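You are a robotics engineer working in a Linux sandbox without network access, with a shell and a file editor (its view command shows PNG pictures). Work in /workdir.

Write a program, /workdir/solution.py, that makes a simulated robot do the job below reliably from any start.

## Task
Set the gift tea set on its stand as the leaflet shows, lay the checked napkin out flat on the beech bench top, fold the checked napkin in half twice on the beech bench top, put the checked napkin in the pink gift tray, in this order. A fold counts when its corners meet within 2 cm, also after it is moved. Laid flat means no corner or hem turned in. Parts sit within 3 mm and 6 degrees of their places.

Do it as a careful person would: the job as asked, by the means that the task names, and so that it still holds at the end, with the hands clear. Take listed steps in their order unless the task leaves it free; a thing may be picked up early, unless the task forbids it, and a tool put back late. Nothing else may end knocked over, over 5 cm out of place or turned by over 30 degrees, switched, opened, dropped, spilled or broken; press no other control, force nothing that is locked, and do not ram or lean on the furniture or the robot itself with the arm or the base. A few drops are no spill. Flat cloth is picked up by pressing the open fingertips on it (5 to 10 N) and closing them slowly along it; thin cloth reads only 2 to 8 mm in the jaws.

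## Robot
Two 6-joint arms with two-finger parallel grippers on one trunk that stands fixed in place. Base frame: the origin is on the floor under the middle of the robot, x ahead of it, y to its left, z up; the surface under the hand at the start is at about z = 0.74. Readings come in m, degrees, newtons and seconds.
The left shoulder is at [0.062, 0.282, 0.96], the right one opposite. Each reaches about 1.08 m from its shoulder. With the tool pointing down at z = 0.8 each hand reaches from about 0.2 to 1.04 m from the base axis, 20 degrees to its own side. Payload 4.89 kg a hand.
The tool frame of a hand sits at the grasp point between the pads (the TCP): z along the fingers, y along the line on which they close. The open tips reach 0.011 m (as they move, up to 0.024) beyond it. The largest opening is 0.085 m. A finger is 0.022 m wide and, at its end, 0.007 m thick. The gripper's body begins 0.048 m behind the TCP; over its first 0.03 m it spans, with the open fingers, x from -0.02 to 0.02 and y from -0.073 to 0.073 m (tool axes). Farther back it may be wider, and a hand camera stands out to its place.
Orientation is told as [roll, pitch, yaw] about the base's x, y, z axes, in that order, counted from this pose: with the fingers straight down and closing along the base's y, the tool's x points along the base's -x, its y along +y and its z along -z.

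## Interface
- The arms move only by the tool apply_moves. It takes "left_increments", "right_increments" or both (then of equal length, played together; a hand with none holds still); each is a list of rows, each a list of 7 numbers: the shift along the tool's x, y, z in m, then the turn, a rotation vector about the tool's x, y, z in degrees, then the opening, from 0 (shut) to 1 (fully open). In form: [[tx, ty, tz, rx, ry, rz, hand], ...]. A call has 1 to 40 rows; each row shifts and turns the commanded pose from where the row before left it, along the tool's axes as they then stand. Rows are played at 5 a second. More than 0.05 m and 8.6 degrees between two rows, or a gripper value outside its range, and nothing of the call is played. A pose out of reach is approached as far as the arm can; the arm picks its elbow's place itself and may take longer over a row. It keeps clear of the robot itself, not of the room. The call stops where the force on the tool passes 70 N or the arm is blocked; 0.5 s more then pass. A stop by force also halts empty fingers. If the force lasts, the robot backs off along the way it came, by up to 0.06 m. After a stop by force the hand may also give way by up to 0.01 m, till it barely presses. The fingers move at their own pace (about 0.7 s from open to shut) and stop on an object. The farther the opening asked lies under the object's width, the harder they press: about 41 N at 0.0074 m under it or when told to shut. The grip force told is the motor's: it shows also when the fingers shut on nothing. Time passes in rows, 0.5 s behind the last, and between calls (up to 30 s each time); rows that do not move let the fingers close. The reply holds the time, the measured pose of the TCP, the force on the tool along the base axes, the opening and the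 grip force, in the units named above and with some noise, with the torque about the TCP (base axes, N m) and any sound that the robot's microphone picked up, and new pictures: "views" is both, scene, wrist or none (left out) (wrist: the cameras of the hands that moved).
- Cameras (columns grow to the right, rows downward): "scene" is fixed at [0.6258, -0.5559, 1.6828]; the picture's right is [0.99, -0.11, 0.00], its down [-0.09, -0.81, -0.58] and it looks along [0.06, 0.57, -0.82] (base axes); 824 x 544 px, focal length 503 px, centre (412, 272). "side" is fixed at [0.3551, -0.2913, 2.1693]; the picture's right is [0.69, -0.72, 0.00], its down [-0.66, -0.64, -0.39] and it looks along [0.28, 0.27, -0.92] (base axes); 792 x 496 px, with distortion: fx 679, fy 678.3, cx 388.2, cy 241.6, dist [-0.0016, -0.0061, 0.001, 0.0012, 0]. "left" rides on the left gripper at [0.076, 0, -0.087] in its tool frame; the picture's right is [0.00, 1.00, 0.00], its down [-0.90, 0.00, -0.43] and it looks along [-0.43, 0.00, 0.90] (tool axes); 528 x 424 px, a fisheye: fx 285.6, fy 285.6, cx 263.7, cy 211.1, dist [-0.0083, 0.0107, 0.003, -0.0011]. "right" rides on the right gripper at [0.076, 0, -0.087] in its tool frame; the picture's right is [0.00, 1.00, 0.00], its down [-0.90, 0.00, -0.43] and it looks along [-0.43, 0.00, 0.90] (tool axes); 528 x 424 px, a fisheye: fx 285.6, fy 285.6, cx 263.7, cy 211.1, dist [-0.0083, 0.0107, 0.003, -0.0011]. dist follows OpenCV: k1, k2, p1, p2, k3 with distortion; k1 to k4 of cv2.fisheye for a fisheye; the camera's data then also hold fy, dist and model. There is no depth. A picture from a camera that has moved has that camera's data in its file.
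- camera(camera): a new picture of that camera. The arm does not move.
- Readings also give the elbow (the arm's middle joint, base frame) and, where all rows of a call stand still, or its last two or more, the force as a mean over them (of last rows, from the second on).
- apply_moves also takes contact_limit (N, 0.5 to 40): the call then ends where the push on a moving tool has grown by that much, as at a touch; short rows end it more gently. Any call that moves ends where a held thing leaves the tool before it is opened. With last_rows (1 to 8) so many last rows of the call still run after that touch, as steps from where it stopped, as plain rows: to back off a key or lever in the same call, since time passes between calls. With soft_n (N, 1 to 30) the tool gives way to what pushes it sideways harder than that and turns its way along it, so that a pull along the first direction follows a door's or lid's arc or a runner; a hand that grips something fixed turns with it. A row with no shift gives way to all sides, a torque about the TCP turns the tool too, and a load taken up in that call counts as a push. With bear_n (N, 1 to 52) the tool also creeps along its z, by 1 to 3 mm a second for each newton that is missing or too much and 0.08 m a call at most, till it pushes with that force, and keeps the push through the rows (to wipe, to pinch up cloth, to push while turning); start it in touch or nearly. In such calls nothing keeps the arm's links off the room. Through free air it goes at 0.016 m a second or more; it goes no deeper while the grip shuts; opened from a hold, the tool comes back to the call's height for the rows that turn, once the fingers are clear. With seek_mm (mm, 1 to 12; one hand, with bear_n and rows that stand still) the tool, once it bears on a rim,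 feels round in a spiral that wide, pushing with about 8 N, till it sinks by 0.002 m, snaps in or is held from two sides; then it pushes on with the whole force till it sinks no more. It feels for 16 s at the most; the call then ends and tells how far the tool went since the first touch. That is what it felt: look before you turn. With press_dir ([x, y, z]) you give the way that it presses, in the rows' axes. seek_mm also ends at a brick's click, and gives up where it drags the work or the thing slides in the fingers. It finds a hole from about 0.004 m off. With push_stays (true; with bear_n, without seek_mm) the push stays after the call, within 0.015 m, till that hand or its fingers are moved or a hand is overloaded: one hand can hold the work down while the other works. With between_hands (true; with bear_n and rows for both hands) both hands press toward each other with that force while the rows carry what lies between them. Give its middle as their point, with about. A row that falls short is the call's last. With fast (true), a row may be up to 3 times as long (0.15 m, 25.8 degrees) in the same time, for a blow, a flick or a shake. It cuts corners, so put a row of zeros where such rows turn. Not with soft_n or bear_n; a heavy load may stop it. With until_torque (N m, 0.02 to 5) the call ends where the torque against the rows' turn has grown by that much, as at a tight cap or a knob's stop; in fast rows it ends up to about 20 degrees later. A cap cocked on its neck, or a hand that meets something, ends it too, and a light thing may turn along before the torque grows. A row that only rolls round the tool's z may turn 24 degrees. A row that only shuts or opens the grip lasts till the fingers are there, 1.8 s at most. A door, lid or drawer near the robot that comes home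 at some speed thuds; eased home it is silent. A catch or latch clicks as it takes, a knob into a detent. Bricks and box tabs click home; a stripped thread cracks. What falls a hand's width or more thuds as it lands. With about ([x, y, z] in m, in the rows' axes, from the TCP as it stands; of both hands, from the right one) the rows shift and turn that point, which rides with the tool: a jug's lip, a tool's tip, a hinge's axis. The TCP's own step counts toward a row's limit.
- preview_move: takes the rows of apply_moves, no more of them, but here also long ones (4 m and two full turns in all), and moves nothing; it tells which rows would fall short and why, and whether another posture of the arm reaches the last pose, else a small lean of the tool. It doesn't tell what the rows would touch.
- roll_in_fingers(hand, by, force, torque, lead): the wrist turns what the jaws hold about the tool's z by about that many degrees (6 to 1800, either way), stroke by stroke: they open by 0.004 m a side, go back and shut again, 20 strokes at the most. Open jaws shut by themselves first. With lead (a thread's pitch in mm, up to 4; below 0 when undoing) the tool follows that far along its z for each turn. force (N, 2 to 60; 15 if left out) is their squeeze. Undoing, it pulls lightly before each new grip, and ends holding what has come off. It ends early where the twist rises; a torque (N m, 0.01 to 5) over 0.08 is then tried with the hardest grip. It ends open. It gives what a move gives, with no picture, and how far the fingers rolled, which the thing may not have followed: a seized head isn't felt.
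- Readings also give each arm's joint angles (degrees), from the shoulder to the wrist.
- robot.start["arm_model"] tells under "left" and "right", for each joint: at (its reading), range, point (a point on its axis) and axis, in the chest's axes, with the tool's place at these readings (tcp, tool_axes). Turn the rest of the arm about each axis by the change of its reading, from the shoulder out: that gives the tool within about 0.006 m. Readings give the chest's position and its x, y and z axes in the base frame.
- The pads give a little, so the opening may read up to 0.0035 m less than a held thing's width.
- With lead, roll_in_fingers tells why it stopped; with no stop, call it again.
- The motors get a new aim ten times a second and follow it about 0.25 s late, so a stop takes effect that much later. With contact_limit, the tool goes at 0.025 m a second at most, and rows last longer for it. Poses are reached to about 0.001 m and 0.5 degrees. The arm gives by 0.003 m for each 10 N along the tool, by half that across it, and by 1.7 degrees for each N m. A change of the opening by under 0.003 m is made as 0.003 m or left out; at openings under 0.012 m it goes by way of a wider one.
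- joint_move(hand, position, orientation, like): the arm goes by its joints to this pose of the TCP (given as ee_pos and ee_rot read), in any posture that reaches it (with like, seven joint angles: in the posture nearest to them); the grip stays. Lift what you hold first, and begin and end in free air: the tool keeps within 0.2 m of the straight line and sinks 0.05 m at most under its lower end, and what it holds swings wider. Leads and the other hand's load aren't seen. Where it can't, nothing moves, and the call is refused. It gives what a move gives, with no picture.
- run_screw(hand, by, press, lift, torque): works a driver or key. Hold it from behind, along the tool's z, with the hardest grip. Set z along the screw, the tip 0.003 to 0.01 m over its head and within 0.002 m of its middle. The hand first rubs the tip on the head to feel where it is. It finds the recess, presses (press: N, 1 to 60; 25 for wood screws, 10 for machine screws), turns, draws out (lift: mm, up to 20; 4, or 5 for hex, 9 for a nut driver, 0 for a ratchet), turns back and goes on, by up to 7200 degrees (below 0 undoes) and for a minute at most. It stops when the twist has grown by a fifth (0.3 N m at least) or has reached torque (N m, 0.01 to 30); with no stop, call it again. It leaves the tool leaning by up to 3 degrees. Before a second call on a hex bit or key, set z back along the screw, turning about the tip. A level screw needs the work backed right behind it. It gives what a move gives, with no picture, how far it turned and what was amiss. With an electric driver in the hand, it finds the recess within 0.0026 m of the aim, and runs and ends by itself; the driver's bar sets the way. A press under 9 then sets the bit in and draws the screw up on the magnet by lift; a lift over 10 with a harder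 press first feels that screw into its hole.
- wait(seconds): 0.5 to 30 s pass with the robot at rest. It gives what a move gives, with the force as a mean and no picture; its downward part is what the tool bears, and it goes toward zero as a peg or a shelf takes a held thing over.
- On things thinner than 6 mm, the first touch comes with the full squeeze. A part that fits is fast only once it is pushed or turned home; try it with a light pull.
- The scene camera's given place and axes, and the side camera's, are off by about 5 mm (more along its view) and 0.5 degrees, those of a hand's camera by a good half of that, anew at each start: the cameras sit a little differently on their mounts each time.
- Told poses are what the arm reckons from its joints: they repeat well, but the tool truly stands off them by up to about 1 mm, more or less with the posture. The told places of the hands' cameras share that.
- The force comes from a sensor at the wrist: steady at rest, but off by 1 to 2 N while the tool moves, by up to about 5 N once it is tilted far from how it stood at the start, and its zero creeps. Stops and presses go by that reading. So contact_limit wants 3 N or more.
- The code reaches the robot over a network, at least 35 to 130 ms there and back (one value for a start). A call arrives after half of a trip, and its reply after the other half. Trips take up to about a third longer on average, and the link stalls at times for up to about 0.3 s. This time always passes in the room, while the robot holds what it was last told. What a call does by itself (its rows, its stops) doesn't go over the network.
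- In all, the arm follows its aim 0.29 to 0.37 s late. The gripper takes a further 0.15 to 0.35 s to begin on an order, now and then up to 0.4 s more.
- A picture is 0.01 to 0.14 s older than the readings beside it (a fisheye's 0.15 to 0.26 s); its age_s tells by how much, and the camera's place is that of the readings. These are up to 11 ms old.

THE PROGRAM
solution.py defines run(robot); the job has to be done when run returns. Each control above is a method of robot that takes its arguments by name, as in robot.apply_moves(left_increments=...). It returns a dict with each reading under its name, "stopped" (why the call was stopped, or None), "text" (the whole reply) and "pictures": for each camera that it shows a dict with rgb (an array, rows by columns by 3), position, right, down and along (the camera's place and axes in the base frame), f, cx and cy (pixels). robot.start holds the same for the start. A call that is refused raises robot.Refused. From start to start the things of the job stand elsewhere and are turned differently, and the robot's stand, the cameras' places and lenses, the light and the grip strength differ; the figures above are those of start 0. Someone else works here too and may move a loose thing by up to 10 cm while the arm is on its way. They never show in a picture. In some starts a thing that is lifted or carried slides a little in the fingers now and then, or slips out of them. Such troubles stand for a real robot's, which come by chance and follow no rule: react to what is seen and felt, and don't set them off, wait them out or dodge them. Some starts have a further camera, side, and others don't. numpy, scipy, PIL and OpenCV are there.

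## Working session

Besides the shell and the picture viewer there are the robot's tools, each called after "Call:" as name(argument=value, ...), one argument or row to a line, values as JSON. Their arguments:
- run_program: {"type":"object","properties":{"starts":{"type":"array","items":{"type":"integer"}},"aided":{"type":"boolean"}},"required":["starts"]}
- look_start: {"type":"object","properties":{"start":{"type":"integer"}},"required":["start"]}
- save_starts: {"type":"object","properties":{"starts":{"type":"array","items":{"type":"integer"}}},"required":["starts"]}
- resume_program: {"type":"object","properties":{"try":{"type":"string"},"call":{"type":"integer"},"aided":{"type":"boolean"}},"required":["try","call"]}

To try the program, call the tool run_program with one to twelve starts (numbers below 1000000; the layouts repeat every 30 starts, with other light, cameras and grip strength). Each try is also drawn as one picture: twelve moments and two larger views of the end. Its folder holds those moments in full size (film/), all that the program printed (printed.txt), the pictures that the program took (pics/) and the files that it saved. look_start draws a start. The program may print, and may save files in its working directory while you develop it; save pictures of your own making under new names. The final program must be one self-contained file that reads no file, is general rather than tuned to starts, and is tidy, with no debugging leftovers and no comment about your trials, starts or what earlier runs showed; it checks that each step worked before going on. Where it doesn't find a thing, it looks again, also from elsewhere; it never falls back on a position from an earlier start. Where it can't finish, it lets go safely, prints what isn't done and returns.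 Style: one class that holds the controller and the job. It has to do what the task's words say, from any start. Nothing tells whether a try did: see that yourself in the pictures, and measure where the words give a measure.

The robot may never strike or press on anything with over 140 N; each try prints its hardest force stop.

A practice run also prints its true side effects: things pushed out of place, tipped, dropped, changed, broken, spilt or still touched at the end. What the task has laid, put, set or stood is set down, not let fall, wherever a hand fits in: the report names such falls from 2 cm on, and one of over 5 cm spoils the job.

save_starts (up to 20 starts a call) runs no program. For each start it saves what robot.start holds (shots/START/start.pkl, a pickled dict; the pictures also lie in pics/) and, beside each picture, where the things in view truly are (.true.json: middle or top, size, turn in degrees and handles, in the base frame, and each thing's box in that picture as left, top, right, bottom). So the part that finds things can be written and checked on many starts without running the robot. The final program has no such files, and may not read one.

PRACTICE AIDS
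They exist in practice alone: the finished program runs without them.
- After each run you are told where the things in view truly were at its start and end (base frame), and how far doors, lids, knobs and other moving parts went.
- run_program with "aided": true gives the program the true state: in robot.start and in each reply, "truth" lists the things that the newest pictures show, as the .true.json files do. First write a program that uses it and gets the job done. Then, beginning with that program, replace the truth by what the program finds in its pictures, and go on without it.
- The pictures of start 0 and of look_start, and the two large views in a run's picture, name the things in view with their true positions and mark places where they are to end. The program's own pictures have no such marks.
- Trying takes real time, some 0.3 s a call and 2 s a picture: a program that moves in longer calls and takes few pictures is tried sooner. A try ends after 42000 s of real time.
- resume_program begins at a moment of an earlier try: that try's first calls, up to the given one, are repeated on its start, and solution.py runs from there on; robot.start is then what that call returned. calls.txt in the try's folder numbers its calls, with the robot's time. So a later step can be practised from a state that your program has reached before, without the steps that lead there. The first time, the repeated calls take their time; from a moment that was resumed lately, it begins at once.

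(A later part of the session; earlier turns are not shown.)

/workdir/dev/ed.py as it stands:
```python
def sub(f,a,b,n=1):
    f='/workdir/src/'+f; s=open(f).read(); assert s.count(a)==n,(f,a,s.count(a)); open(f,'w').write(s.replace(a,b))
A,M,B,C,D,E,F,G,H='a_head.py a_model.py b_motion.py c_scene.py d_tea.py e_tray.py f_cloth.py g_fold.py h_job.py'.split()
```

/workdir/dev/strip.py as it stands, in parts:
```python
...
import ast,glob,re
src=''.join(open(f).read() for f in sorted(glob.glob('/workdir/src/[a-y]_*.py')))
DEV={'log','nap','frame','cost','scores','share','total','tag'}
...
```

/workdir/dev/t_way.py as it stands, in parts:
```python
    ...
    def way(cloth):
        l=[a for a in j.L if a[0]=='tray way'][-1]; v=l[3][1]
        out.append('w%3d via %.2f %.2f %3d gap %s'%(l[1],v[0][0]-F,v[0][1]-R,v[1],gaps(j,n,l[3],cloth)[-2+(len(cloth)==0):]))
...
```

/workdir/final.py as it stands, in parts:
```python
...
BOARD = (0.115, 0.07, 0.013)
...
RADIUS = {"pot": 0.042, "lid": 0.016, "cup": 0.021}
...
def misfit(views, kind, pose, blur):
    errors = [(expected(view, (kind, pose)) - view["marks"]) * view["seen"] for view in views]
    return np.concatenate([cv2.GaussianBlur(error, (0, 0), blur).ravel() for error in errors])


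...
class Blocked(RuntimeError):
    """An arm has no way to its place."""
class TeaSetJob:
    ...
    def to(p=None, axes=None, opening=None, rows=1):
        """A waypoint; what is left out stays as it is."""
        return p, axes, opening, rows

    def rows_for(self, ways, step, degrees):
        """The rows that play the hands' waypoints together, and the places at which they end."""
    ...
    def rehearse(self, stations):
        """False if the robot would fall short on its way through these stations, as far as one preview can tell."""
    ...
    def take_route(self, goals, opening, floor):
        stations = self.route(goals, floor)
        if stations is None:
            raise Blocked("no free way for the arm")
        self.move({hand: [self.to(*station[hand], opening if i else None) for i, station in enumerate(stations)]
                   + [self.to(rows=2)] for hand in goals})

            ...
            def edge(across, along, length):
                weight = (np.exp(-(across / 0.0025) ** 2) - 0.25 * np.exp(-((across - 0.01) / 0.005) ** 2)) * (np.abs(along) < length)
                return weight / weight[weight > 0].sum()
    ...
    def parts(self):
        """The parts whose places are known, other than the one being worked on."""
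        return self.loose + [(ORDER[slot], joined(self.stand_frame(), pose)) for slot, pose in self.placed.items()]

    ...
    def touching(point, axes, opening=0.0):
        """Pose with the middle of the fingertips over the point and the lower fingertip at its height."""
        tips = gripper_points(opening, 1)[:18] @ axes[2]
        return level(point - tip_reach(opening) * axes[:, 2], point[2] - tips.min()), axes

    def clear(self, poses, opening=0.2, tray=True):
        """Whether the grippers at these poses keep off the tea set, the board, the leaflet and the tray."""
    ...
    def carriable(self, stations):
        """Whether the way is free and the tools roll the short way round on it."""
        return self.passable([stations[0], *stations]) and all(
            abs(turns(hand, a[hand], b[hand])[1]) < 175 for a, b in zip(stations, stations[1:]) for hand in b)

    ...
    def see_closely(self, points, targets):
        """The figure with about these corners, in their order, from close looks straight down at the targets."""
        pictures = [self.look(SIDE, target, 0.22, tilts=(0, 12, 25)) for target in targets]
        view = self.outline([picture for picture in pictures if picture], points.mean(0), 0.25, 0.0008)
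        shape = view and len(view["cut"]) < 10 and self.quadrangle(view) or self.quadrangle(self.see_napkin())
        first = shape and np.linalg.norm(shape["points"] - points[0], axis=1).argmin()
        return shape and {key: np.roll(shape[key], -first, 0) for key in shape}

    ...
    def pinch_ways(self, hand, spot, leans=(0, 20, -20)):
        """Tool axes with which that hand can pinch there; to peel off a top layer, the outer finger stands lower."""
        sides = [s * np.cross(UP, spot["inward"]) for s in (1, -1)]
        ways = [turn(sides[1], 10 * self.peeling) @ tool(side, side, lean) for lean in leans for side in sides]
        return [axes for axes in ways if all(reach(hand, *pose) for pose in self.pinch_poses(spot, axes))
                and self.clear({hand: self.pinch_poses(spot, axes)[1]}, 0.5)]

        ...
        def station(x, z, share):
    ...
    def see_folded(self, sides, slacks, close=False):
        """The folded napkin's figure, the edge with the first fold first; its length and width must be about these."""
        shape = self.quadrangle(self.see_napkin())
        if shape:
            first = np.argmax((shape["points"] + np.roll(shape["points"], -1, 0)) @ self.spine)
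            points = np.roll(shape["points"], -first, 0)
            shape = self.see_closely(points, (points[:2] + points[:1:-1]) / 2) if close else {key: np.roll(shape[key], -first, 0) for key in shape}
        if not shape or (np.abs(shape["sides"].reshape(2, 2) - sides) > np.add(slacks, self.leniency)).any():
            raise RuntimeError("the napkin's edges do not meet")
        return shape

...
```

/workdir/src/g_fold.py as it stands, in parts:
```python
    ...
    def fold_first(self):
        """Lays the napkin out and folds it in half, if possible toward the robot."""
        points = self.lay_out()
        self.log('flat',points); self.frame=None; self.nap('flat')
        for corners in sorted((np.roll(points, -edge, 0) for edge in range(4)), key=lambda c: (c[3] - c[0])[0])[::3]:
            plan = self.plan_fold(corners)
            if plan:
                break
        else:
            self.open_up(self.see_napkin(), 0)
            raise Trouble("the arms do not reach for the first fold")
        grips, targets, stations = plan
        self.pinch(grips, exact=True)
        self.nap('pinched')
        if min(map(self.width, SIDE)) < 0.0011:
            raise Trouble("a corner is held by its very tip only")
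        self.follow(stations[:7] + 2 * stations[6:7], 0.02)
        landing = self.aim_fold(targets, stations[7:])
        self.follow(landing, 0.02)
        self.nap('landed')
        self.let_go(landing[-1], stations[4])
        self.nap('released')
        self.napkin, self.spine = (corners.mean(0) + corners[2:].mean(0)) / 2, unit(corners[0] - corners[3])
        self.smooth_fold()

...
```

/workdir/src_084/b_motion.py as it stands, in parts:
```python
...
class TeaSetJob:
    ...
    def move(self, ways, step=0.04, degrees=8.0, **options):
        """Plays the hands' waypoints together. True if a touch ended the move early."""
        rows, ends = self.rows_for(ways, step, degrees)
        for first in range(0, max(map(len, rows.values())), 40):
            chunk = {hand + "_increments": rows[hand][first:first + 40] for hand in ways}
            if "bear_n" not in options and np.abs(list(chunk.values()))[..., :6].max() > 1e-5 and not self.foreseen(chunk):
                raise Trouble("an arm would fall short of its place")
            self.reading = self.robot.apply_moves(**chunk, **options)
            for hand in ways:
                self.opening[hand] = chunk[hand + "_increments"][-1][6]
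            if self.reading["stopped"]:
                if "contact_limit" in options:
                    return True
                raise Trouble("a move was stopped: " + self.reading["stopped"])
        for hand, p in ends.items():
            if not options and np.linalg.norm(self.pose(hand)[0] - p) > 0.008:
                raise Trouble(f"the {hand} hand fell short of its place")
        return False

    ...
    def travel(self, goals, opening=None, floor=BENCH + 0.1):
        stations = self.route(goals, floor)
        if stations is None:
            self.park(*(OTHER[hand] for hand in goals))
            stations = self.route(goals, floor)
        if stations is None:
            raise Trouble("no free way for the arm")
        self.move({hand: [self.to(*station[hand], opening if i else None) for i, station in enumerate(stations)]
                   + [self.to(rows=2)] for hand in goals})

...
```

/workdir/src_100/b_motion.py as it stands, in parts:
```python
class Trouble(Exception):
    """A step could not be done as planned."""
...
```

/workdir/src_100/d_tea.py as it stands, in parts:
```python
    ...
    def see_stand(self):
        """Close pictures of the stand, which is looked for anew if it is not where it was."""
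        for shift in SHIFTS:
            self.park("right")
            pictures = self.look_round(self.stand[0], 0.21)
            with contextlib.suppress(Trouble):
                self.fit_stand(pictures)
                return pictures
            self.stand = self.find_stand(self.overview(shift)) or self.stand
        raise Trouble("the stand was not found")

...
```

```bash
cd /workdir && cat src/b_motion.py; sed -n 355,470p src/f_cloth.py
```

```text
class Trouble(Exception):
    """A step could not be done as planned."""


class Blocked(Trouble):
    """An arm has no way to its place."""


class TeaSetJob:
    """Controller of the two arms and the job that they do."""

    def __init__(self, robot):
        self.robot = robot
        self.reading = robot.start
        self.opening = {hand: 1.0 for hand in SIDE}
        self.mount = {hand: CAMERA for hand in SIDE}
        self.balance = {hand: np.ones(3, np.float32) for hand in SIDE}
        self.front = self.right_edge = self.leaflet = self.stand = self.board = None
        self.tray = self.tray_home = self.napkin = self.heap = None
        self.lane = self.beyond = self.spine = self.length = None
        self.peeling, self.leniency = False, 0.0
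        self.loose, self.placed, self.failed, self.play = [], {}, [], PLAY

    # ------------------------------------------------------------------ motion

    def pose(self, hand):
        turned = Rotation.from_euler("xyz", self.reading[hand + "_ee_rot"], degrees=True).as_matrix()
        return np.array(self.reading[hand + "_ee_pos"], float), turned @ np.diag([-1.0, 1.0, -1.0])

    def width(self, hand):
        return self.reading[hand + "_opening"]

    def holding(self, hand):
        return self.opening[hand] < 0.05 and self.width(hand) > 0.0007

    def force(self, hand):
        return np.array(self.reading[hand + "_contact_force"], float)

    @staticmethod
    def to(p=None, axes=None, opening=None, rows=1):
        """A waypoint; what is left out stays as it is."""
        return p, axes, opening, rows

    def rows_for(self, ways, step, degrees):
        """The rows that play the hands' waypoints together, and the places at which they end."""
        now = {hand: (self.pose(hand), self.opening[hand]) for hand in ways}
        rows = {hand: [] for hand in ways}
        for waypoints in itertools.zip_longest(*ways.values(), fillvalue=self.to()):
            goals, count = {}, 1
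            for hand, (p, axes, opening, least) in zip(ways, waypoints):
                start, was = now[hand]
                goal = (start[0] if p is None else p, start[1] if axes is None else axes)
                goals[hand] = (goal, was if opening is None else float(np.clip(opening, 0, 1)))
                tilt, roll = turns(hand, start, goal)
                count = max(count, least, int(np.ceil(np.linalg.norm(goal[0] - start[0]) / step)),
                            int(np.ceil(np.hypot(np.degrees(np.linalg.norm(tilt)), roll) / degrees)))
            for hand, (goal, opening) in goals.items():
                poses = between(hand, now[hand][0], goal, np.linspace(0, 1, count + 1))
                for (p, axes), (p1, axes1), g in zip(poses, poses[1:], np.linspace(now[hand][1], opening, count + 1)[1:]):
                    spin = Rotation.from_matrix(axes.T @ axes1).as_rotvec(degrees=True)
                    rows[hand].append([float(v) for v in (*((p1 - p) @ axes), *spin, g)])
            now = goals
        return rows, {hand: now[hand][0][0] for hand in ways}

    def move(self, ways, step=0.04, degrees=8.0, **options):
        """Plays the hands' waypoints together. True if a touch ended the move early."""
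        rows, ends = self.rows_for(ways, step, degrees)
        for first in range(0, max(map(len, rows.values())), 40):
            chunk = {hand + "_increments": rows[hand][first:first + 40] for hand in ways}
            if "bear_n" not in options and np.abs(list(chunk.values()))[..., :6].max() > 1e-5 and not self.foreseen(chunk):
                raise Blocked("an arm would fall short of its place")
            self.reading = self.robot.apply_moves(**chunk, **options)
            for hand in ways:
                self.opening[hand] = chunk[hand + "_increments"][-1][6]
            if self.reading["stopped"]:
                if "contact_limit" in options:
                    return True
                raise Trouble("a move was stopped: " + self.reading["stopped"])
        for hand, p in ends.items():
            if not options and np.linalg.norm(self.pose(hand)[0] - p) > 0.008:
                raise Trouble(f"the {hand} hand fell short of its place")
        return False

    def foreseen(self, increments):
        """False if the robot itself foresees that one of these rows would fall short."""
        with contextlib.suppress(self.robot.Refused):
            text = self.robot.preview_move(**increments)["text"]
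            self.log('preview',[len(r) for r in increments.values()],__import__('sys')._getframe(1).f_code.co_name,text[:330])
            return "fall short" not in text
        return True

    def go(self, hand, *waypoints, **options):
        return self.move({hand: list(waypoints)}, **options)

    def free(self, poses):
        """Whether the arms reach these poses, clear of each other, the bench, the walls round it, the leaflet and the tea set."""
        arms = {hand: reach(hand, *poses[hand]) if hand in poses else arm(hand, *self.pose(hand)) for hand in SIDE}
        if any(arms[hand] is None for hand in poses):
            return False
        for hand in poses:
            points, radii = link_points(arms[hand][1])
            if self.front and (points[:, :2] + radii[:, None] + 0.03 - [self.front, self.right_edge] > BENCH_SIDES).any():
                return False
            points, radii = points[:-14], radii[:-14]
            over_bench = points[:, 1] + radii + 0.03 > (self.right_edge or -1)
            if (points[:, 2] - radii < BENCH)[over_bench].any() or (self.leaflet_gap(points) < radii + 0.005).any():
                return False
            if points[:40, 2].min() < BENCH + 0.14 and any(
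                    (np.linalg.norm(points - middle_of(*part), axis=1) - radii)[:40].min() < RADIUS[part[0]] + 0.01 for part in self.parts()):
                return False
        return None in arms.values() or arm_gap(arms["left"][1], arms["right"][1]) > 0.014

    def leaflet_gap(self, points):
        """Distance of the points from the wedge that the leaning leaflet fills."""
        if self.leaflet is None:
            return np.ones(points.shape[:-1])
        q, back = points - self.leaflet[0], self.leaflet[1]
        beside, over = np.abs(q @ np.cross(UP, back)) - LEAFLET[0] - 0.012, q[..., 2] - LEAFLET[2] - 0.005
        return np.max([0.59 * q[..., 2] - 0.81 * q @ back, beside, over], 0)

    def passable(self, stations):
        """Whether the way through these stations (each: hand -> pose) is free."""
        if not all(self.free(station) for station in stations[1:]):
            return False
        for a, b in zip(stations, stations[1:]):
            ways = {hand: between(hand, a[hand], b[hand], np.linspace(0, 1, 7)[1:-1]) for hand in b}
            if not all(self.free(dict(zip(ways, poses))) for poses in zip(*ways.values())):
                return False
        return True

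    @staticmethod
    def aloft(pose, floor):
        """The pose, raised till all of the gripper is above the floor."""
        p, axes = pose
        lowest = p[2] + min((gripper_points(opening, 1) @ axes[2]).min() for opening in (0, 1))
        return p + max(0.0, floor - lowest) * UP, axes

    def route(self, goals, floor=BENCH + 0.1):
        """Stations that take the hands to their goals over everything on the bench, or None."""
        start = {hand: self.pose(hand) for hand in goals}
        lifted, above = ({hand: self.aloft(poses[hand], floor) for hand in goals} for poses in (start, goals))
        rest = {hand: np.array([0.5, 0.3 * SIDE[hand], floor + 0.1]) for hand in goals}
        resting = [{hand: (rest[hand], tool(poses[hand][1][:, 0])) for hand in goals} for poses in (lifted, above)]
        for start, first in itertools.product(([lifted], [lifted, *resting]), (None, *goals)[:2 * len(goals) - 1]):
            stations = start + ([{**start[-1], first: above[first]}] if first else []) + [above, goals]
            if self.passable(stations):
                return stations
        return None

    def rehearse(self, stations):
        """False if the robot would fall short on its way through these stations, as far as one preview can tell."""
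        way = self.route(stations[0])
        for step in (0.06, 0.09, 0.13, 0.2, 1.0) if way else ():
            rows, _ = self.rows_for({hand: [self.to(*station[hand]) for station in way + stations[1:]] for hand in way[0]}, step, 200 * step)
            if max(map(len, rows.values())) <= 40:
                return self.foreseen({hand + "_increments": rows[hand] for hand in rows})
        return True

    def travel(self, goals, opening=None, floor=BENCH + 0.1):
        """Takes the hands to their goals; the other hand is parked if it is in the way."""
        try:
            self.take_route(goals, opening, floor)
        except Blocked:
            self.park(*(OTHER[hand] for hand in goals))
            self.take_route(goals, opening, floor)

    def take_route(self, goals, opening, floor):
        stations = self.route(goals, floor)
        if stations is None:
            raise Blocked("no free way for the arm")
        self.move({hand: [self.to(*station[hand], opening if i else None) for i, station in enumerate(stations)]
                   + [self.to(rows=2)] for hand in goals})

    def ways_aside(self, hand):
        """A free way that takes the hand to its resting place beside the work, or None; and the plainest way there."""
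        place, now = np.array([0.45, 0.47 * SIDE[hand], 1.0]), self.pose(hand)
        start = self.aloft(now, BENCH + 0.07)
        upright = tool(start[1][:, 0])
        goals = [(place, tool(side)) for side in (upright[:, 0], heading(180), heading(90 * SIDE[hand]))]
        detours = [[], [(start[0] + 0.03 * UP, upright)], [(np.array([0.6, start[0][1] + 0.1 * SIDE[hand], 0.93]), upright)]]
        ways = [[start, *detour, goal] for detour in detours for goal in goals]
        return next((way for way in ways if self.passable([{hand: pose} for pose in [now, *way]])), None), ways[4]

    def park(self, *hands):
        for hand in (hand for hand in hands if not self.holding(hand)):
            way, blind = self.ways_aside(hand)
            if np.linalg.norm(self.pose(hand)[0] - blind[-1][0]) > 0.01:
                other = None if way else self.ways_aside(OTHER[hand])[0]
                if other and not self.holding(OTHER[hand]):
                    self.go(OTHER[hand], *(self.to(*pose) for pose in other))
                    way = self.ways_aside(hand)[0]
                try:
                    self.go(hand, *(self.to(*pose) for pose in way or blind))
                except Trouble:
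                    self.swing_to(hand, blind[-1][0])

    def swing_to(self, hand, place):
        """Raises the empty hand, and leaves it to the robot to find a way from there to this place."""
        p, axes = self.aloft(self.pose(hand), BENCH + 0.14)
        try:
            self.go(hand, self.to(p))
        except Trouble:
            self.go(hand, self.to(p, tool(axes[:, 0])), contact_limit=10)
        try:
            self.reading = self.robot.joint_move(hand=hand, position=place.tolist(), orientation=[0, 0, 0], like=self.robot.start[hand + "_joint angles"])
        except self.robot.Refused as refusal:
            raise Trouble(f"the {hand} arm cannot get out of the way") from refusal

    def effort(self, hand, pose):
        """How far the joints have to go to this pose, in degrees."""
        a, b = arm(hand, *self.pose(hand)), arm(hand, *pose)
        return np.abs(a[0] - b[0]).max() + 0.3 * abs(b[0][5]) if a and b else 360.0

    # ------------------------------------------------------------------ pictures

    def shoot(self, hand):
        return self.develop(hand, self.robot.camera(camera=hand)["pictures"][hand])

    def develop(self, hand, raw):
        """A hand camera's picture with its calibrated place and a mask of what the gripper leaves visible."""
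        p, axes = self.pose(hand)
        picture = {"rgb": raw["rgb"] * self.balance[hand], "hand": hand, "tool": (p, axes), "dist": raw["dist"],
                   "focal": np.array([raw["f"], raw["fy"]]), "centre": np.array([raw["cx"], raw["cy"]]),
                   "position": p + axes @ self.mount[hand], "axes": np.column_stack([raw["right"], raw["down"], raw["along"]])}
        rows, columns = np.indices(raw["rgb"].shape[:2])
        seen = (np.hypot(columns - raw["cx"], rows - raw["cy"]) < 1.02 * raw["f"]).astype(np.uint8)
        sections = gripper_sections(np.clip(self.width(hand) / JAWS, 0, 1))[:-1]
        for a, b, side in ((a, b, side) for a, b in zip(sections, sections[1:]) for side in (-1, 1)):
            corners = [(x * (s[2] + 0.001), side * y, s[3] + 0.001) for s in (a, b) for x in (-1, 1)
                       for y in np.linspace(s[0] - 0.002, s[1] + 0.003, 4)]
            pixels = project(picture, p + np.array(corners) @ axes.T)
            cv2.fillConvexPoly(seen, cv2.convexHull(pixels.round().astype(np.int32)), 0)
        picture["seen"] = seen
        return picture

    def calibrate(self, pictures):
        """Finds where a camera truly sits from the edges of the open fingers in its pictures."""
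        first = pictures[0]
        p, axes = first["tool"]
        shade = np.mean([np.log(cv2.GaussianBlur(picture["rgb"][..., 0], (0, 0), 0.8) + 4) for picture in pictures], 0)
        edges = np.linspace(PAD_EDGES[:, 0], PAD_EDGES[:, 1], 12)
        points = p + np.stack([edges, edges * [1, -1, 1]]) @ axes.T
        along = np.diff(project(first, points[:, [0, -1]]), axis=1)
        across = along[..., ::-1] * [1, -1] / np.linalg.norm(along, axis=-1, keepdims=True)
        across *= np.array([[-1, 1, 1], [1, -1, -1]])[:, None, :, None]

        def dullness(millimetres):
            pixels = project({**first, "position": p + axes @ CAMERA + first["axes"] @ millimetres / 1000}, points)
            light, dark = (map_coordinates(shade, (pixels + s * across).T[::-1], order=1) for s in (1, -1))
            return -np.sqrt(np.maximum((light - dark).mean(1), 0)).sum()

        rough = min(itertools.product(range(-9, 10), range(-9, 10), range(-12, 13, 2)), key=dullness)
        fine = minimize(dullness, rough, method="Nelder-Mead", options={"initial_simplex": rough + np.eye(4, 3)})
        self.mount[first["hand"]] = CAMERA + first["axes"] @ fine.x / 1000 @ axes
        for picture in pictures:
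            picture["position"] = joined(picture["tool"], (self.mount[first["hand"]], np.eye(3)))[0]

    @staticmethod
    def viewpoint(target, distance, bearing, tilt):
        """Tool pose whose camera sees the target from that bearing, tilt degrees off the vertical."""
        side = heading(bearing)
        axes = tool(side, side, tilt - 15)
        return target - axes @ (CAMERA + distance * np.array([-0.259, 0, 0.966])), axes

    def look(self, hands, target, distance, bearings=range(0, 360, 45), tilts=(5, 15, 30)):
        """A picture of the target from the handiest of these viewpoints, or None."""
        for tilt in tilts:
            options = [(hand, self.viewpoint(target, distance, bearing, tilt)) for hand in hands for bearing in bearings]
            options = [(hand, pose) for hand, pose in options if reach(hand, *pose)]
            for hand, pose in sorted(options, key=lambda option: self.effort(*option)):
                if np.linalg.norm(level(self.pose(OTHER[hand])[0] - target)) < 0.27 or not self.route({hand: pose}):
                    self.park(OTHER[hand])
                if self.route({hand: pose}):
                    self.travel({hand: pose}, 1.0)
                    return self.shoot(hand)
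        return None

    @staticmethod
    def plan_view(pictures, low, high, cell, z=BENCH):
        """The plane at height z as seen from straight above: colours, what was seen, and the cells' places."""
        x, y = np.meshgrid(np.arange(low[0], high[0], cell), np.arange(low[1], high[1], cell), indexing="ij")
        places = np.stack([x, y, np.full_like(x, z)], -1)
        image, best = np.ones(places.shape, np.float32), np.zeros(x.shape)
        for picture in pictures:
            u, v = project(picture, places).astype(np.float32).transpose(2, 0, 1)
            rays = picture["position"] - places
            steep = rays[..., 2] / (rays ** 2).sum(-1) * cv2.remap(picture["seen"], u, v, cv2.INTER_NEAREST)
            better = steep > best
            image[better] = cv2.remap(picture["rgb"], u, v, cv2.INTER_LINEAR, borderMode=cv2.BORDER_REPLICATE)[better]
            best = np.maximum(best, steep)
        return image, best > 0, places
                plan = self.plan_spread({"left": (spot, axes), "right": grip}, {"left": leg, "right": hem})
                if plan and self.route({"left": self.pinch_poses(spot, axes)[0]}, BENCH + 0.08):
                    self.log('second',_,spot['tip'],spot['quality'])
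                    self.pinch({"left": (spot, axes)})
                    self.spread(*plan)
                    return
        raise Trouble("no second corner is in reach")

    def press_corner(self, spot, inset, span, pull, stroke=0.0, layers=1):
        """Strokes outward to a corner with the fingers that far open, till the outer one is inset from it, and presses there.

        The inner finger then holds the cloth while the outer one pulls the corner outward, or below zero pushes it in."""
        corner, inward, opening, ways = spot["tip"], spot["inward"], span / JAWS, []
        for hand, side, lean in itertools.product(SIDE, (1, -1), (0, 20, -20)):
            axes = tool(side * np.cross(UP, inward), np.cross(UP, inward), lean)
            poses = [self.touching(level(corner + (inset + span / 2 + d) * inward, BENCH + z), axes, opening) for d, z in
                     ((stroke, 0.04), (stroke, 0.0015 + 0.0035 * layers), (0, 0.0035 + 0.0015 * layers), (-pull / 2, 0))]
            if all(reach(hand, *pose) for pose in poses) and self.clear({hand: poses[2 + (pull > 0)]}, opening + max(pull, 0) / JAWS):
                ways.append((self.effort(hand, poses[0]) + 5 * abs(lean), hand, poses))
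        if not ways:
            raise Blocked("a corner of the napkin is out of reach")
        _, hand, poses = min(ways, key=lambda way: way[0])
        self.travel({hand: poses[0]}, opening, BENCH + 0.05)
        self.go(hand, self.to(*poses[1], rows=3), self.to(*poses[2]), step=0.008)
        pulled = self.to(self.pose(hand)[0] - pull / 2 * inward, opening=opening + pull / JAWS, rows=2 + int(pull / 0.012))
        self.go(hand, self.to(rows=5), pulled, self.to(rows=3), bear_n=7.5)
        self.go(hand, self.to(self.pose(hand)[0] + 0.04 * UP, rows=4))

    def uncurl(self, shape, i, layers=1):
        """Strokes a corner out that curls up, and bends its crease back with half a pinch."""
        self.log('uncurl',i,shape['lack'][i])
        stroke = 0.02 + 2 * np.clip(shape["lack"][i], 0.016 * (layers - 1), 0.04)
        self.press_corner(self.corner_of(shape["points"], i), 0.01, 0.034, -0.011, stroke, layers)

    def stretch(self, shape, i):
        """Pulls the hump out of a corner, if a hand has room there."""
        self.log('stretch',i,shape['lack'][i])
        lack = float(shape["lack"][i])
        with contextlib.suppress(Blocked):
            self.press_corner(self.corner_of(shape["points"], i), lack + 0.007, 0.046, min(lack + 0.002, 0.03))

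    @staticmethod
    def corner_of(points, i):
        return {"tip": points[i], "inward": unit(unit(points[i - 1] - points[i]) + unit(points[(i + 1) % 4] - points[i]))}

    def flatten(self, shape, slack):
        """Smooths the corners of the spread napkin. Returns them once none is turned in; None if one stays so."""
        curled, humped = shape["lack"] > 0.009, np.zeros(4, bool)
        for attempt in range(5):
            for i in np.flatnonzero(curled | humped):
                (self.uncurl if curled[i] else self.stretch)(shape, i)
            before, shape = shape["lack"], self.see_closely(shape["points"], shape["points"])
            if not self.spread_out(shape, slack + 0.003):
                break
            self.log('close',shape['points'],shape['lack'],shape['sides']); self.nap('close')
            if shape["lack"].max() < min(0.008 + 0.002 * attempt, 0.013) + slack / 2:
                return shape["points"]
            curled, humped = humped & (shape["lack"] > np.maximum(before - 0.002, 0.009)), shape["lack"] > 0.0065
            if (shape["lack"][curled] > 0.017).any():
                break
        return None

    @staticmethod
    def spread_out(shape, slack):
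        """Whether this figure is that of the whole napkin, give or take its corners."""
        return (shape and shape["bay"].max() < 0.008 + slack and np.abs(shape["sides"] - NAPKIN).max() < 0.011 + slack
                and shape["lack"].max() < 0.042)

    def open_up(self, view, stalled):
        """Spreads the napkin once, from the likeliest ends of a hem; the longer it has stayed the same, the more freely."""
        spots, crumpled = self.spots(view), view["area"] < 0.06
        self.peeling = crumpled and stalled % 2 == 1
        pairs = self.hem_pairs(view, spots)
        likely = [pair for pair in pairs if not crumpled or pair[0] > 0.1 + 0.5 * stalled]
        if not self.spread_by_pair(likely, crumpled or stalled % 2 == 0):
            leads = [min((a, a["hems"][0]), (b, b["hems"][1]), key=lambda lead: lead[0]["tip"][1]) for rank, a, b, _ in pairs[:3] if rank > -0.3]
            leads += [(spot, hem) for spot in spots for hem in spot["hems"]]
            self.spread_by_second(*self.draw_out(leads[stalled % 4:], view))

    def lay_out(self):
        """Gets the napkin to lie flat, and returns its four corners."""
        stalled, troubles, area = 0, 0, 0.0
        for attempt in range(40):
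            if troubles > 8 or self.reading["time_s"] > TIME_LIMIT:
                break
            try:
                view, slack, self.peeling = self.see_napkin(), min(0.0006 * attempt, 0.008), False
                shape = self.quadrangle(view)
                self.log('area',round(view['area']/0.09,3),shape and (shape['lack'],round(shape['bay'][0],4),shape['sides']))
                if self.spread_out(shape, slack):
                    points = self.flatten(shape, slack)
                    if points is not None:
                        return points
                    view = self.see_napkin()
                if troubles % 4 == 3 or box_gap(view["middle"], self.tray, TRAY) < 0.02:
                    self.fetch(view)
                    area = 0.0
                else:
                    stalled, area = stalled + 1 if abs(view["area"] - area) < 0.12 * area else 0, view["area"]
                    self.open_up(view, stalled)
                troubles = 0
            except (Trouble, ValueError) as trouble:
                self.log('TROUBLE',repr(trouble))
                troubles += 1
                self.put_down()
        raise TimeoutError("the napkin could not be laid flat")

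    def make_room(self):
        """Chooses the strip of bench for the napkin, farther back on a near bench, and slides the empty tray out of it."""
        ends = [place[0][1] - np.abs(turn(UP, place[1])[1, :2]) @ size[:2] for place, size in ((self.stand, STAND), (self.board, BOARD))]
        self.lane, self.beyond = min(ends[0] - 0.235, ends[1] - 0.22, 0.0), np.clip(0.435 - self.front, 0, 0.05)
        self.park("left")
        view, corner = self.see_napkin(), np.array([self.front + self.beyond + 0.565, self.right_edge + 0.135, BENCH])
        if box_gap(view["middle"], self.tray, TRAY) < 0:
            self.slide_tray((corner - [0.2, 0, 0], 0.0), np.zeros((0, 3)))
            self.fetch(self.see_napkin())
```

```bash
cd /workdir && grep "REL\|NAP\|folded\|TROUBLE\|depth\|edge grip" runs/100_start154/log.txt | grep -v shot | cut -c1-200 | tail -42 | head -22
```

```text
285.6 #213 NAP released [[470, 23, 10], [475, -254, 11], [464, -269, 1], [469, 21, 1]] [9, 21, 275, 277, 290, 292] 0.53
292.5 #218 folded (([0.2936, 0.1462, 0.3004, 0.1475]), ([0.0028, 0.0015, 0.0084, 0.0027]), ([0.0011, 0.0011, 0.0011, 0.0011]))
319.9 #235 NAP settled [[470, 21, 1], [470, -258, 8], [470, -265, 1], [471, 15, 1]] [6, 10, 273, 279, 280, 286] 0.52
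334.2 #246 folded (([0.2959, 0.1455, 0.2958, 0.1488]), ([0.003 , 0.0011, 0.01  , 0.0098]), ([0.0034, 0.0034, 0.0034, 0.0034]))
358.1 #263 NAP stretched [[463, 27, 1], [463, -264, 9], [461, -272, 1], [466, 20, 1]] [8, 11, 284, 291, 292, 299] 0.52
366.6 #268 folded (([0.2945, 0.1479, 0.2994, 0.147 ]), ([0.0025, 0.0021, 0.0022, 0.0014]), ([0.0014, 0.0014, 0.0014, 0.0014]))
366.6 #268 depth -0.12564933112734233 0.29588453249586444 [0.0053 1.     0.    ]
366.6 #269 NAP before [[463, 27, 1], [463, -264, 9], [461, -272, 1], [466, 20, 1]] [8, 11, 284, 291, 292, 299] 0.52
366.6 #269 REL before -2,0,1 -293,7,9 -301,5,1 -9,3,1 max 11 top 9
387.2 #285 folded (([0.2632, 0.1457, 0.2657, 0.1462]), ([0.0009, 0.0008, 0.0019, 0.0004]), ([0.001, 0.001, 0.001, 0.001]))
387.2 #285 depth 0.01614476072396681 0.29588453249586444 [-0.0041  1.      0.    ]
387.2 #286 NAP before [[464, -115, 1], [466, -409, 4], [464, -413, -10], [467, -122, 1]] [8, 15, 287, 291, 294, 298] 0.52
387.2 #286 REL before -1,0,1 -295,6,4 -299,4,-10 -8,2,1 max 15 top 9
404.3 #293 edge grip 0.002 [-2.5 -5.2  2.8]
410.5 #296 NAP arc [[465, -123, 2], [470, -115, 4], [462, -113, 19], [467, -130, 1]] [7, 10, 16, 17, 20, 25] 0.26
410.5 #296 REL arc -9,0,2 -1,5,4 0,-2,19 -16,2,1 max 25 top 27
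413.9 #299 NAP released2 [[465, -123, 1], [462, -115, 1], [460, -111, 6], [467, -130, 1]] [7, 7, 9, 14, 16, 21] 0.27
413.9 #299 REL released2 -9,0,1 -1,-2,1 2,-4,6 -16,2,1 max 21 top 19
417.2 #302 folded (([0.1517, 0.1501, 0.1495, 0.1501]), ([0.0021, 0.0076, 0.0005, 0.0052]), ([0.0014, 0.0014, 0.0014, 0.0014]))
426.8 #310 NAP smoothed [[465, -123, 1], [461, -114, 1], [460, -111, 5], [467, -130, 1]] [5, 7, 10, 14, 17, 21] 0.27
426.8 #310 REL smoothed -9,0,1 0,-3,1 2,-4,5 -16,2,1 max 21 top 19
429.9 #313 folded (([0.1517, 0.151 , 0.15  , 0.1489]), ([0.0023, 0.0074, 0.0016, 0.0051]), ([0.0015, 0.0015, 0.0015, 0.0015]))
```

```bash
cd /workdir && cat > /tmp/e.py <<'EOF'
exec(open('dev/ed.py').read())
sub(B,'''class Blocked(Trouble):
    """An arm has no way to its place."""


''','')
sub(B,'raise Blocked("an arm would fall short','raise Trouble("an arm would fall short')
sub(B,'raise Blocked("no free way','raise Trouble("no free way')
sub(B,'''        try:
            self.take_route(goals, opening, floor)
        except Blocked:
''','''        before = self.reading
        try:
            self.take_route(goals, opening, floor)
        except Trouble:
            if self.reading is not before and self.reading["stopped"]:
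                raise
''')
sub(F,'raise Blocked("a corner','raise Trouble("a corner')
sub(F,'contextlib.suppress(Blocked)','contextlib.suppress(Trouble)')
EOF
python3 /tmp/e.py && python3 dev/strip.py; for d in runs/100_*; do echo $d $(grep "REL before" $d/log.txt | tail -1 | cut -d' ' -f5-8) '|' $(grep "REL smoothed" $d/log.txt | tail -1| cut -d' ' -f5-10) '|' $(grep "REL end" $d/log.txt | tail -1| cut -d' ' -f5-10); done
```

```text
unused function __init__
unknown attributes set()
2005 lines, longest 159 over 140: 13 over 120: 109
runs/100_start150 0,-1,13 -285,2,-6 -292,-6,-11 -2,0,9 | 0,-3,4 1,5,6 3,0,9 -2,-1,2 max 9 | 0,-1,7 0,3,5 1,-2,5 0,1,8 max 6
runs/100_start153 0,0,6 -287,9,8 -294,-1,-8 -2,1,5 | -4,0,4 -8,4,8 -5,-3,11 -5,0,3 max 9 | -2,1,10 1,1,5 1,-6,5 0,4,11 max 13
runs/100_start154 -1,0,1 -295,6,4 -299,4,-10 -8,2,1 | -9,0,1 0,-3,1 2,-4,5 -16,2,1 max 21 | 1,2,8 -1,-6,11 2,-8,5 -1,12,10 max 22
runs/100_start156 -291,0,-9 -284,16,-16 1,14,1 -9,9,5 | -5,2,12 -10,18,18 0,14,1 -9,8,3 max 21 | -2,-6,7 1,6,4 -3,3,13 3,-2,16 max 15
runs/100_start157 -290,0,-1 -278,-1,-13 0,2,1 -9,6,3 | 0,3,4 -13,1,15 0,2,1 -3,1,1 max 20 | -2,1,9 4,-2,5 -2,1,14 0,0,13 max 12
runs/100_start162 -5,7,1 -294,5,-2 -291,-2,4 -3,4,9 | -7,7,1 -5,6,5 -3,1,3 -5,1,2 max 7 | 2,1,17 3,0,5 -2,-1,8 -3,0,9 max 12
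runs/100_start164 -294,-3,-8 -289,7,-19 -6,2,1 -3,0,13 | 0,-5,4 -2,3,7 -6,2,1 0,0,5 max 10 | 0,-4,7 1,2,5 2,2,10 -2,0,7 max 9
runs/100_start166 -1,0,10 -282,16,14 -289,24,-1 -4,-1,7 | -6,4,6 -8,17,2 0,24,6 -10,1,5 max 25 | 2,-6,11 3,3,11 -9,8,6 3,-4,12 max 20
runs/100_start167 -289,4,2 -286,3,-7 0,0,2 0,3,5 | -3,6,6 -11,5,10 0,0,3 0,3,3 max 14 | 0,2,7 1,4,5 -1,-4,12 -1,-1,10 max 12
runs/100_start169 -293,0,9 -289,-1,11 1,-1,1 0,8,2 | 1,5,3 -13,2,2 0,0,1 -1,8,2 max 15 | 0,2,5 3,0,5 -1,-5,5 0,4,5 max 10
runs/100_start170 0,0,11 -293,-4,0 -292,-1,-6 -1,0,8 | -7,0,4 0,1,1 0,2,9 -9,0,2 max 12 | 0,0,6 -2,0,5 2,-1,5 1,1,8 max 5
runs/100_start177 1,-2,1 -288,-1,-9 -289,-5,-9 1,0,3 | -2,0,1 -7,0,8 3,0,6 -2,0,3 max 11 | -2,0,7 6,0,6 -1,0,5 -1,0,6 max 9
```

```bash
cd /workdir && grep -n "print\|#\|open(\|truth\|trial\|__import__\|pickle\|imwrite\|TODO" final.py | cut -c1-170; python3 -m pyflakes final.py 2>&1 | head; awk 'length>140{print FILENAME": "FNR": "$0}' final.py; sed -n '/def travel/,/def ways_aside/p' final.py; tail -62 final.py
```

```text
16:# The robot: lengths in m, openings as fractions of the widest one.
26:# The things of the job: half length, half width and height.
36:# The length of cloth that a pinch gathers, and how much of it unrolls beyond the fingers when they let go.
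40:# Sideways shifts for looking again, and the seconds after which to give up.
236:# Shapes of the parts in mm, x toward the pot's spout and the cup's handle. Each is made of coloured chains of level
237:# rings (x, z, radius of the ring, radius of its wire); two neighbours in a chain span a convex piece.
261:# Where the pads may hold a part: middle and width in mm, the line on which they close (None: any level one), cost.
377:        trials = [nudged(kind, pose, share * np.clip(change, -6, 6)) for share in (0.5, 1, 2)]
378:        best, left = min(((trial, misfit(views, kind, trial, blur)) for trial in trials), key=lambda t: t[1] @ t[1])
429:    # ------------------------------------------------------------------ motion
621:    # ------------------------------------------------------------------ pictures
700:    # ------------------------------------------------------------------ the bench and what is on it
850:    # ------------------------------------------------------------------ seeing the tea set
983:    # ------------------------------------------------------------------ moving the tea set
1219:    # ------------------------------------------------------------------ the tray
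1291:    # ------------------------------------------------------------------ seeing the napkin
1431:    # ------------------------------------------------------------------ handling the napkin
1752:    # ------------------------------------------------------------------ folding the napkin
1956:    # ------------------------------------------------------------------ the job
1980:        """Does a step. If it fails, lets go of what the hands hold and prints what is not done."""
1985:            print(f"Not done: {otherwise} ({trouble}).")
python3.13: No module named pyflakes
final.py: 513:                     (np.linalg.norm(points - middle_of(*part), axis=1) - radii)[:40].min() < RADIUS[part[0]] + 0.01 for part in self.parts()):
final.py: 558:             rows, _ = self.rows_for({hand: [self.to(*station[hand]) for station in way + stations[1:]] for hand in way[0]}, step, 200 * step)
final.py: 612:             self.reading = self.robot.joint_move(hand=hand, position=place.tolist(), orientation=[0, 0, 0], like=self.robot.start[hand + "_joint angles"])
final.py: 832:             return [edge(BOARD[1] - sign * y, x, BOARD[0]) for sign in (1, -1)] + [edge(BOARD[0] + sign * x, y, BOARD[1]) for sign in (1, -1)]
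final.py: 1033:         leans += [(turn(heading(up - 90), tilt), 9 if angle(pose[1][2], UP) > tilt + 20 else 17) for up in ((side, -side) if side else (way,))]
final.py: 1142:         self.go("left", self.to(opening=(width + 0.003) / JAWS, rows=2), self.to(rows=2), self.to(opening=(width + self.play) / JAWS, rows=2), self.to(rows=3))
final.py: 1271:                 if self.carriable(stations) and all(self.clear(station, 0.4, tray=False) for station in stations) and self.rehearse(stations):
final.py: 1485:         for point, hand, lean, bearing in itertools.product(points[np.argsort(0.1 * points[:, 0] - room)[:60:10]], ("right", "left"), (0, 20, 35), (180, 0)):
final.py: 1709:             leads = [min((a, a["hems"][0]), (b, b["hems"][1]), key=lambda lead: lead[0]["tip"][1]) for rank, a, b, _ in pairs[:3] if rank > -0.3]
final.py: 1780:             starts = [[(4 * angle(axes[:, 2], -UP), self.touching(point, axes)) for axes in self.pinch_ways(hand, spot, (0, 15, -15, 30, -30))
final.py: 1810:             shape = self.see_closely(points, (points[:2] + points[:1:-1]) / 2) if close else {key: np.roll(shape[key], -first, 0) for key in shape}
final.py: 1857:             start, end = (self.touching(level(p, BENCH + 0.005), tool(side * d, d, lean), 1.0) for p, d in ((point, direction), (goal, goal_direction)))
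final.py: 1941:         path = [(0.01, 0.04, 0.1), (0.05, 0.08, 0.3), (0.12, 0.1, 0.55), (0.19, 0.095, 0.8), (0.25, 0.07, 1), (end - 0.015, 0.055, 1), (end, 0.016, 1)]
    def travel(self, goals, opening=None, floor=BENCH + 0.1):
        """Takes the hands to their goals; the other hand is parked if it is in the way."""
        before = self.reading
        try:
            self.take_route(goals, opening, floor)
        except RuntimeError:
            if self.reading is not before and self.reading["stopped"]:
                raise
            self.park(*(OTHER[hand] for hand in goals))
            self.take_route(goals, opening, floor)

    def take_route(self, goals, opening, floor):
        stations = self.route(goals, floor)
        if stations is None:
            raise RuntimeError("no free way for the arm")
        self.move({hand: [self.to(*station[hand], opening if i else None) for i, station in enumerate(stations)]
                   + [self.to(rows=2)] for hand in goals})

    def ways_aside(self, hand):

    def check_tray(self):
        """Makes sure that the napkin lies within the tray's walls and is still folded."""
        self.napkin = self.tray[0]
        try:
            points = self.see_folded(NAPKIN / 2 - 0.002, 0.0105)["points"]
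        except RuntimeError:
            points = self.see_folded(NAPKIN / 2, 0.0105, close=True)["points"]
        self.see_tray()
        if np.abs((points - self.tray[0]) @ turn(UP, self.tray[1])).max() > TRAY[0]:
            raise RuntimeError("the napkin does not lie in the tray")

    # ------------------------------------------------------------------ the job

    def pack_napkin(self):
        """Folds the napkin and puts it into the tray. A step that fails is repeated once; then all is begun anew."""
        steps, done, failures = (self.make_room, self.fold_first, self.fold_second, self.put_in_tray), 0, []
        while done < len(steps):
            try:
                steps[done]()
                done += 1
            except (RuntimeError, ValueError):
                if len(failures) == 14 or self.reading["time_s"] > TIME_LIMIT:
                    raise
                self.put_down()
                failures.append(done)
                self.leniency = 0.0005 * len(failures)
                done = 0 if failures[-2:] == [done, done] else done

    def return_tray(self):
        """Slides the tray back to where it stood, if it was moved."""
        if self.tray_home:
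            self.park("left")
            self.slide_tray(self.tray_home, np.zeros((0, 3)), (90, 0, 180, 270))

    def succeeds(self, step, otherwise):
        """Does a step. If it fails, lets go of what the hands hold and prints what is not done."""
        try:
            step()
            return True
        except Exception as trouble:
            print(f"Not done: {otherwise} ({trouble}).")
            if self.reading["left_gripper_force"] > 8 and self.opening["left"] > 0.1:
                self.let_go_part()
            self.put_down()
        return False

    def run(self):
        """Does the steps of the job in their order, then looks whether all of it still holds."""
        if self.succeeds(self.begin_tea, "the tea set is not on its stand, and the napkin is not folded"):
            packed = self.succeeds(self.pack_napkin, "the napkin is not folded and in the tray")
            self.succeeds(self.return_tray, "the tray is not back in its place")
            if packed:
                self.succeeds(self.check_tray, "the napkin no longer lies folded in the tray")
            self.heap = self.heap[:0]
            self.succeeds(self.set_tea, "the tea set is no longer in place on its stand")
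        self.succeeds(lambda: self.park(*SIDE), "the hands are not clear of the bench")


def run(robot):
    TeaSetJob(robot).run()
```

```bash
cd /workdir && cat > /tmp/e.py <<'EOF'
exec(open('dev/ed.py').read())
import glob
def anysub(old,new):
    fs=[f for f in glob.glob('src/[a-y]_*.py') if old in open(f).read()]
    assert len(fs)==1,(old,fs)
    s=open(fs[0]).read(); assert s.count(old)==1,old
    open(fs[0],'w').write(s.replace(old,new))
anysub('< RADIUS[part[0]] + 0.01 for part in self.parts()):','< RADIUS[part[0]] + 0.01\n                    for part in self.parts()):')
anysub('''rows, _ = self.rows_for({hand: [self.to(*station[hand]) for station in way + stations[1:]] for hand in way[0]}, step, 200 * step)''',
'''waypoints = {hand: [self.to(*station[hand]) for station in way + stations[1:]] for hand in way[0]}
            rows, _ = self.rows_for(waypoints, step, 200 * step)''')
anysub('orientation=[0, 0, 0], like=','orientation=[0, 0, 0],\n                                                 like=')
anysub('return [edge(BOARD[1] - sign * y, x, BOARD[0]) for sign in (1, -1)] + [edge(BOARD[0] + sign * x, y, BOARD[1]) for sign in (1, -1)]',
'return ([edge(BOARD[1] - sign * y, x, BOARD[0]) for sign in (1, -1)]\n                    + [edge(BOARD[0] + sign * x, y, BOARD[1]) for sign in (1, -1)])')
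anysub('else 17) for up in','else 17)\n                  for up in')
anysub('self.to(rows=2), self.to(opening=(width + self.play)','self.to(rows=2),\n                self.to(opening=(width + self.play)')
anysub('if self.carriable(stations) and all(self.clear(station, 0.4, tray=False) for station in stations) and self.rehearse(stations):',
'if (self.carriable(stations) and all(self.clear(station, 0.4, tray=False) for station in stations)\n                        and self.rehearse(stations)):')
anysub('for point, hand, lean, bearing in itertools.product(points[np.argsort(0.1 * points[:, 0] - room)[:60:10]], ("right"',
'roomiest = points[np.argsort(0.1 * points[:, 0] - room)[:60:10]]\n        for point, hand, lean, bearing in itertools.product(roomiest, ("right"')
anysub('lead[0]["tip"][1]) for rank','lead[0]["tip"][1])\n                     for rank')
anysub('''self.touching(point, axes)) for axes in self.pinch_ways(hand, spot, (0, 15, -15, 30, -30))
                       if finger * axes[:, 1] @ spot["inward"] > 0] for hand''','''self.touching(point, axes))
                       for axes in self.pinch_ways(hand, spot, (0, 15, -15, 30, -30)) if finger * axes[:, 1] @ spot["inward"] > 0]
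                      for hand''')
anysub('''            points = np.roll(shape["points"], -first, 0)
            shape = self.see_closely(points, (points[:2] + points[:1:-1]) / 2) if close else {key: np.roll(shape[key], -first, 0) for key in shape}
''','''            shape = {key: np.roll(shape[key], -first, 0) for key in shape}
        if shape and close:
            points = shape["points"]
            shape = self.see_closely(points, (points[:2] + points[:1:-1]) / 2)
''')
anysub('lean), 1.0) for p, d in ((point','lean), 1.0)\n                          for p, d in ((point')
anysub('(0.19, 0.095, 0.8), (0.25','(0.19, 0.095, 0.8),\n                (0.25')
anysub('trials = [nudged','guesses = [nudged')
anysub('min(((trial, misfit(views, kind, trial, blur)) for trial in trials)','min(((guess, misfit(views, kind, guess, blur)) for guess in guesses)')
EOF
python3 /tmp/e.py && python3 dev/strip.py && sed -n 366,384p final.py && (OMP_NUM_THREADS=1 timeout 400 python3 dev/t_flow.py 0 1 2 2>&1 | tail -8)
```

```text
unused function __init__
unknown attributes set()
2019 lines, longest 139 over 140: 0 over 120: 96
    axes = Rotation.from_rotvec(3 * change[3:], degrees=True).as_matrix() @ pose[1]
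    return middle_of(kind, pose) + change[:3] / 1000 - axes @ MIDDLE[kind], axes


def refine(views, kind, pose, blur, freedom=np.eye(6)):
    """The nearby pose at which the part best explains the views, and the error that is left."""
    errors, step = misfit(views, kind, pose, blur), 0.3 + 0.3 * blur
    for _ in range(8):
        slopes = np.column_stack([misfit(views, kind, nudged(kind, pose, step * way), blur)
                                  - misfit(views, kind, nudged(kind, pose, -step * way), blur) for way in freedom]) / (2 * step)
        change = -np.linalg.solve(slopes.T @ slopes + 0.3 * np.eye(len(freedom)), slopes.T @ errors) @ freedom
        guesses = [nudged(kind, pose, share * np.clip(change, -6, 6)) for share in (0.5, 1, 2)]
        best, left = min(((guess, misfit(views, kind, guess, blur)) for guess in guesses), key=lambda t: t[1] @ t[1])
        if left @ left > 0.998 * (errors @ errors):
            break
        pose, errors = best, left
    return pose, float(errors @ errors)


Counter({"True [(0, [('right', 0, 45), ('left', 0, 45)]), (-72, 50, 1), (-72, 43, 1)]": 9, "True [(60, [('right', 0, 52), ('left', 0, 52)]), (-72, 50, 1), (-72, 43, 1)]": 3, "True [(15, [('right', 0, 47), ('left', 0, 45)]), (-72, 50, 1), (-72, 43, 1)]": 3, "True [(56, [('right', 0, 32), ('left', 0, 52)]), (-72, 50, 1), (-72, 43, 1)]": 2, "True [(30, [('right', 0, 47), ('left', 0, 47)]), (-72, 50, 1), (-72, 43, 1)]": 2, "True [(45, [('right', 0, 52), ('left', 0, 47)]), (-72, 50, 1), (-72, 43, 1)]": 2, "True [(56, [('right', 0, 43), ('left', 0, 45)]), (-72, 50, 1), (-72, 43, 1)]": 1, "True [(30, [('right', 0, 45), ('left', 0, 52)]), (-72, 50, 1), (-72, 43, 1)]": 1, "True [(106, [('right', 0, 20), ('left', 0, 43)]), (-72, 50, 1), (-72, 43, 1)]": 1, "True [(97, [('right', 0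, 43), ('left', 0, 35)]), (-72, 50, 1), (-72, 43, 1)]": 1, "True [(30, [('right', 0, 52), ('left', 0, 45)]), (-72, 50, 1), (-72, 43, 1)]": 1, "True [(71, [('right', 0, 43), ('left', 0, 47)]), (-72, 50, 1), (-72, 43, 1)]": 1, "True [(15, [('right', 0, 45), ('left', 0, 47)]), (-72, 50, 1), (-72, 43, 1)]": 1, "True [(45, [('right', 0, 47), ('left', 0, 52)]), (-72, 50, 1), (-72, 43, 1)]": 1, "True [(86, [('right', 0, 43), ('left', 0, 52)]), (-72, 50, 1), (-72, 43, 1)]": 1})
[]
```

```bash
cd /workdir && cp final.py solution.py && cp -r src src_101 && cp final.py dev/final_101.py && python3 -c "import solution"
```

```text
(no output)
```

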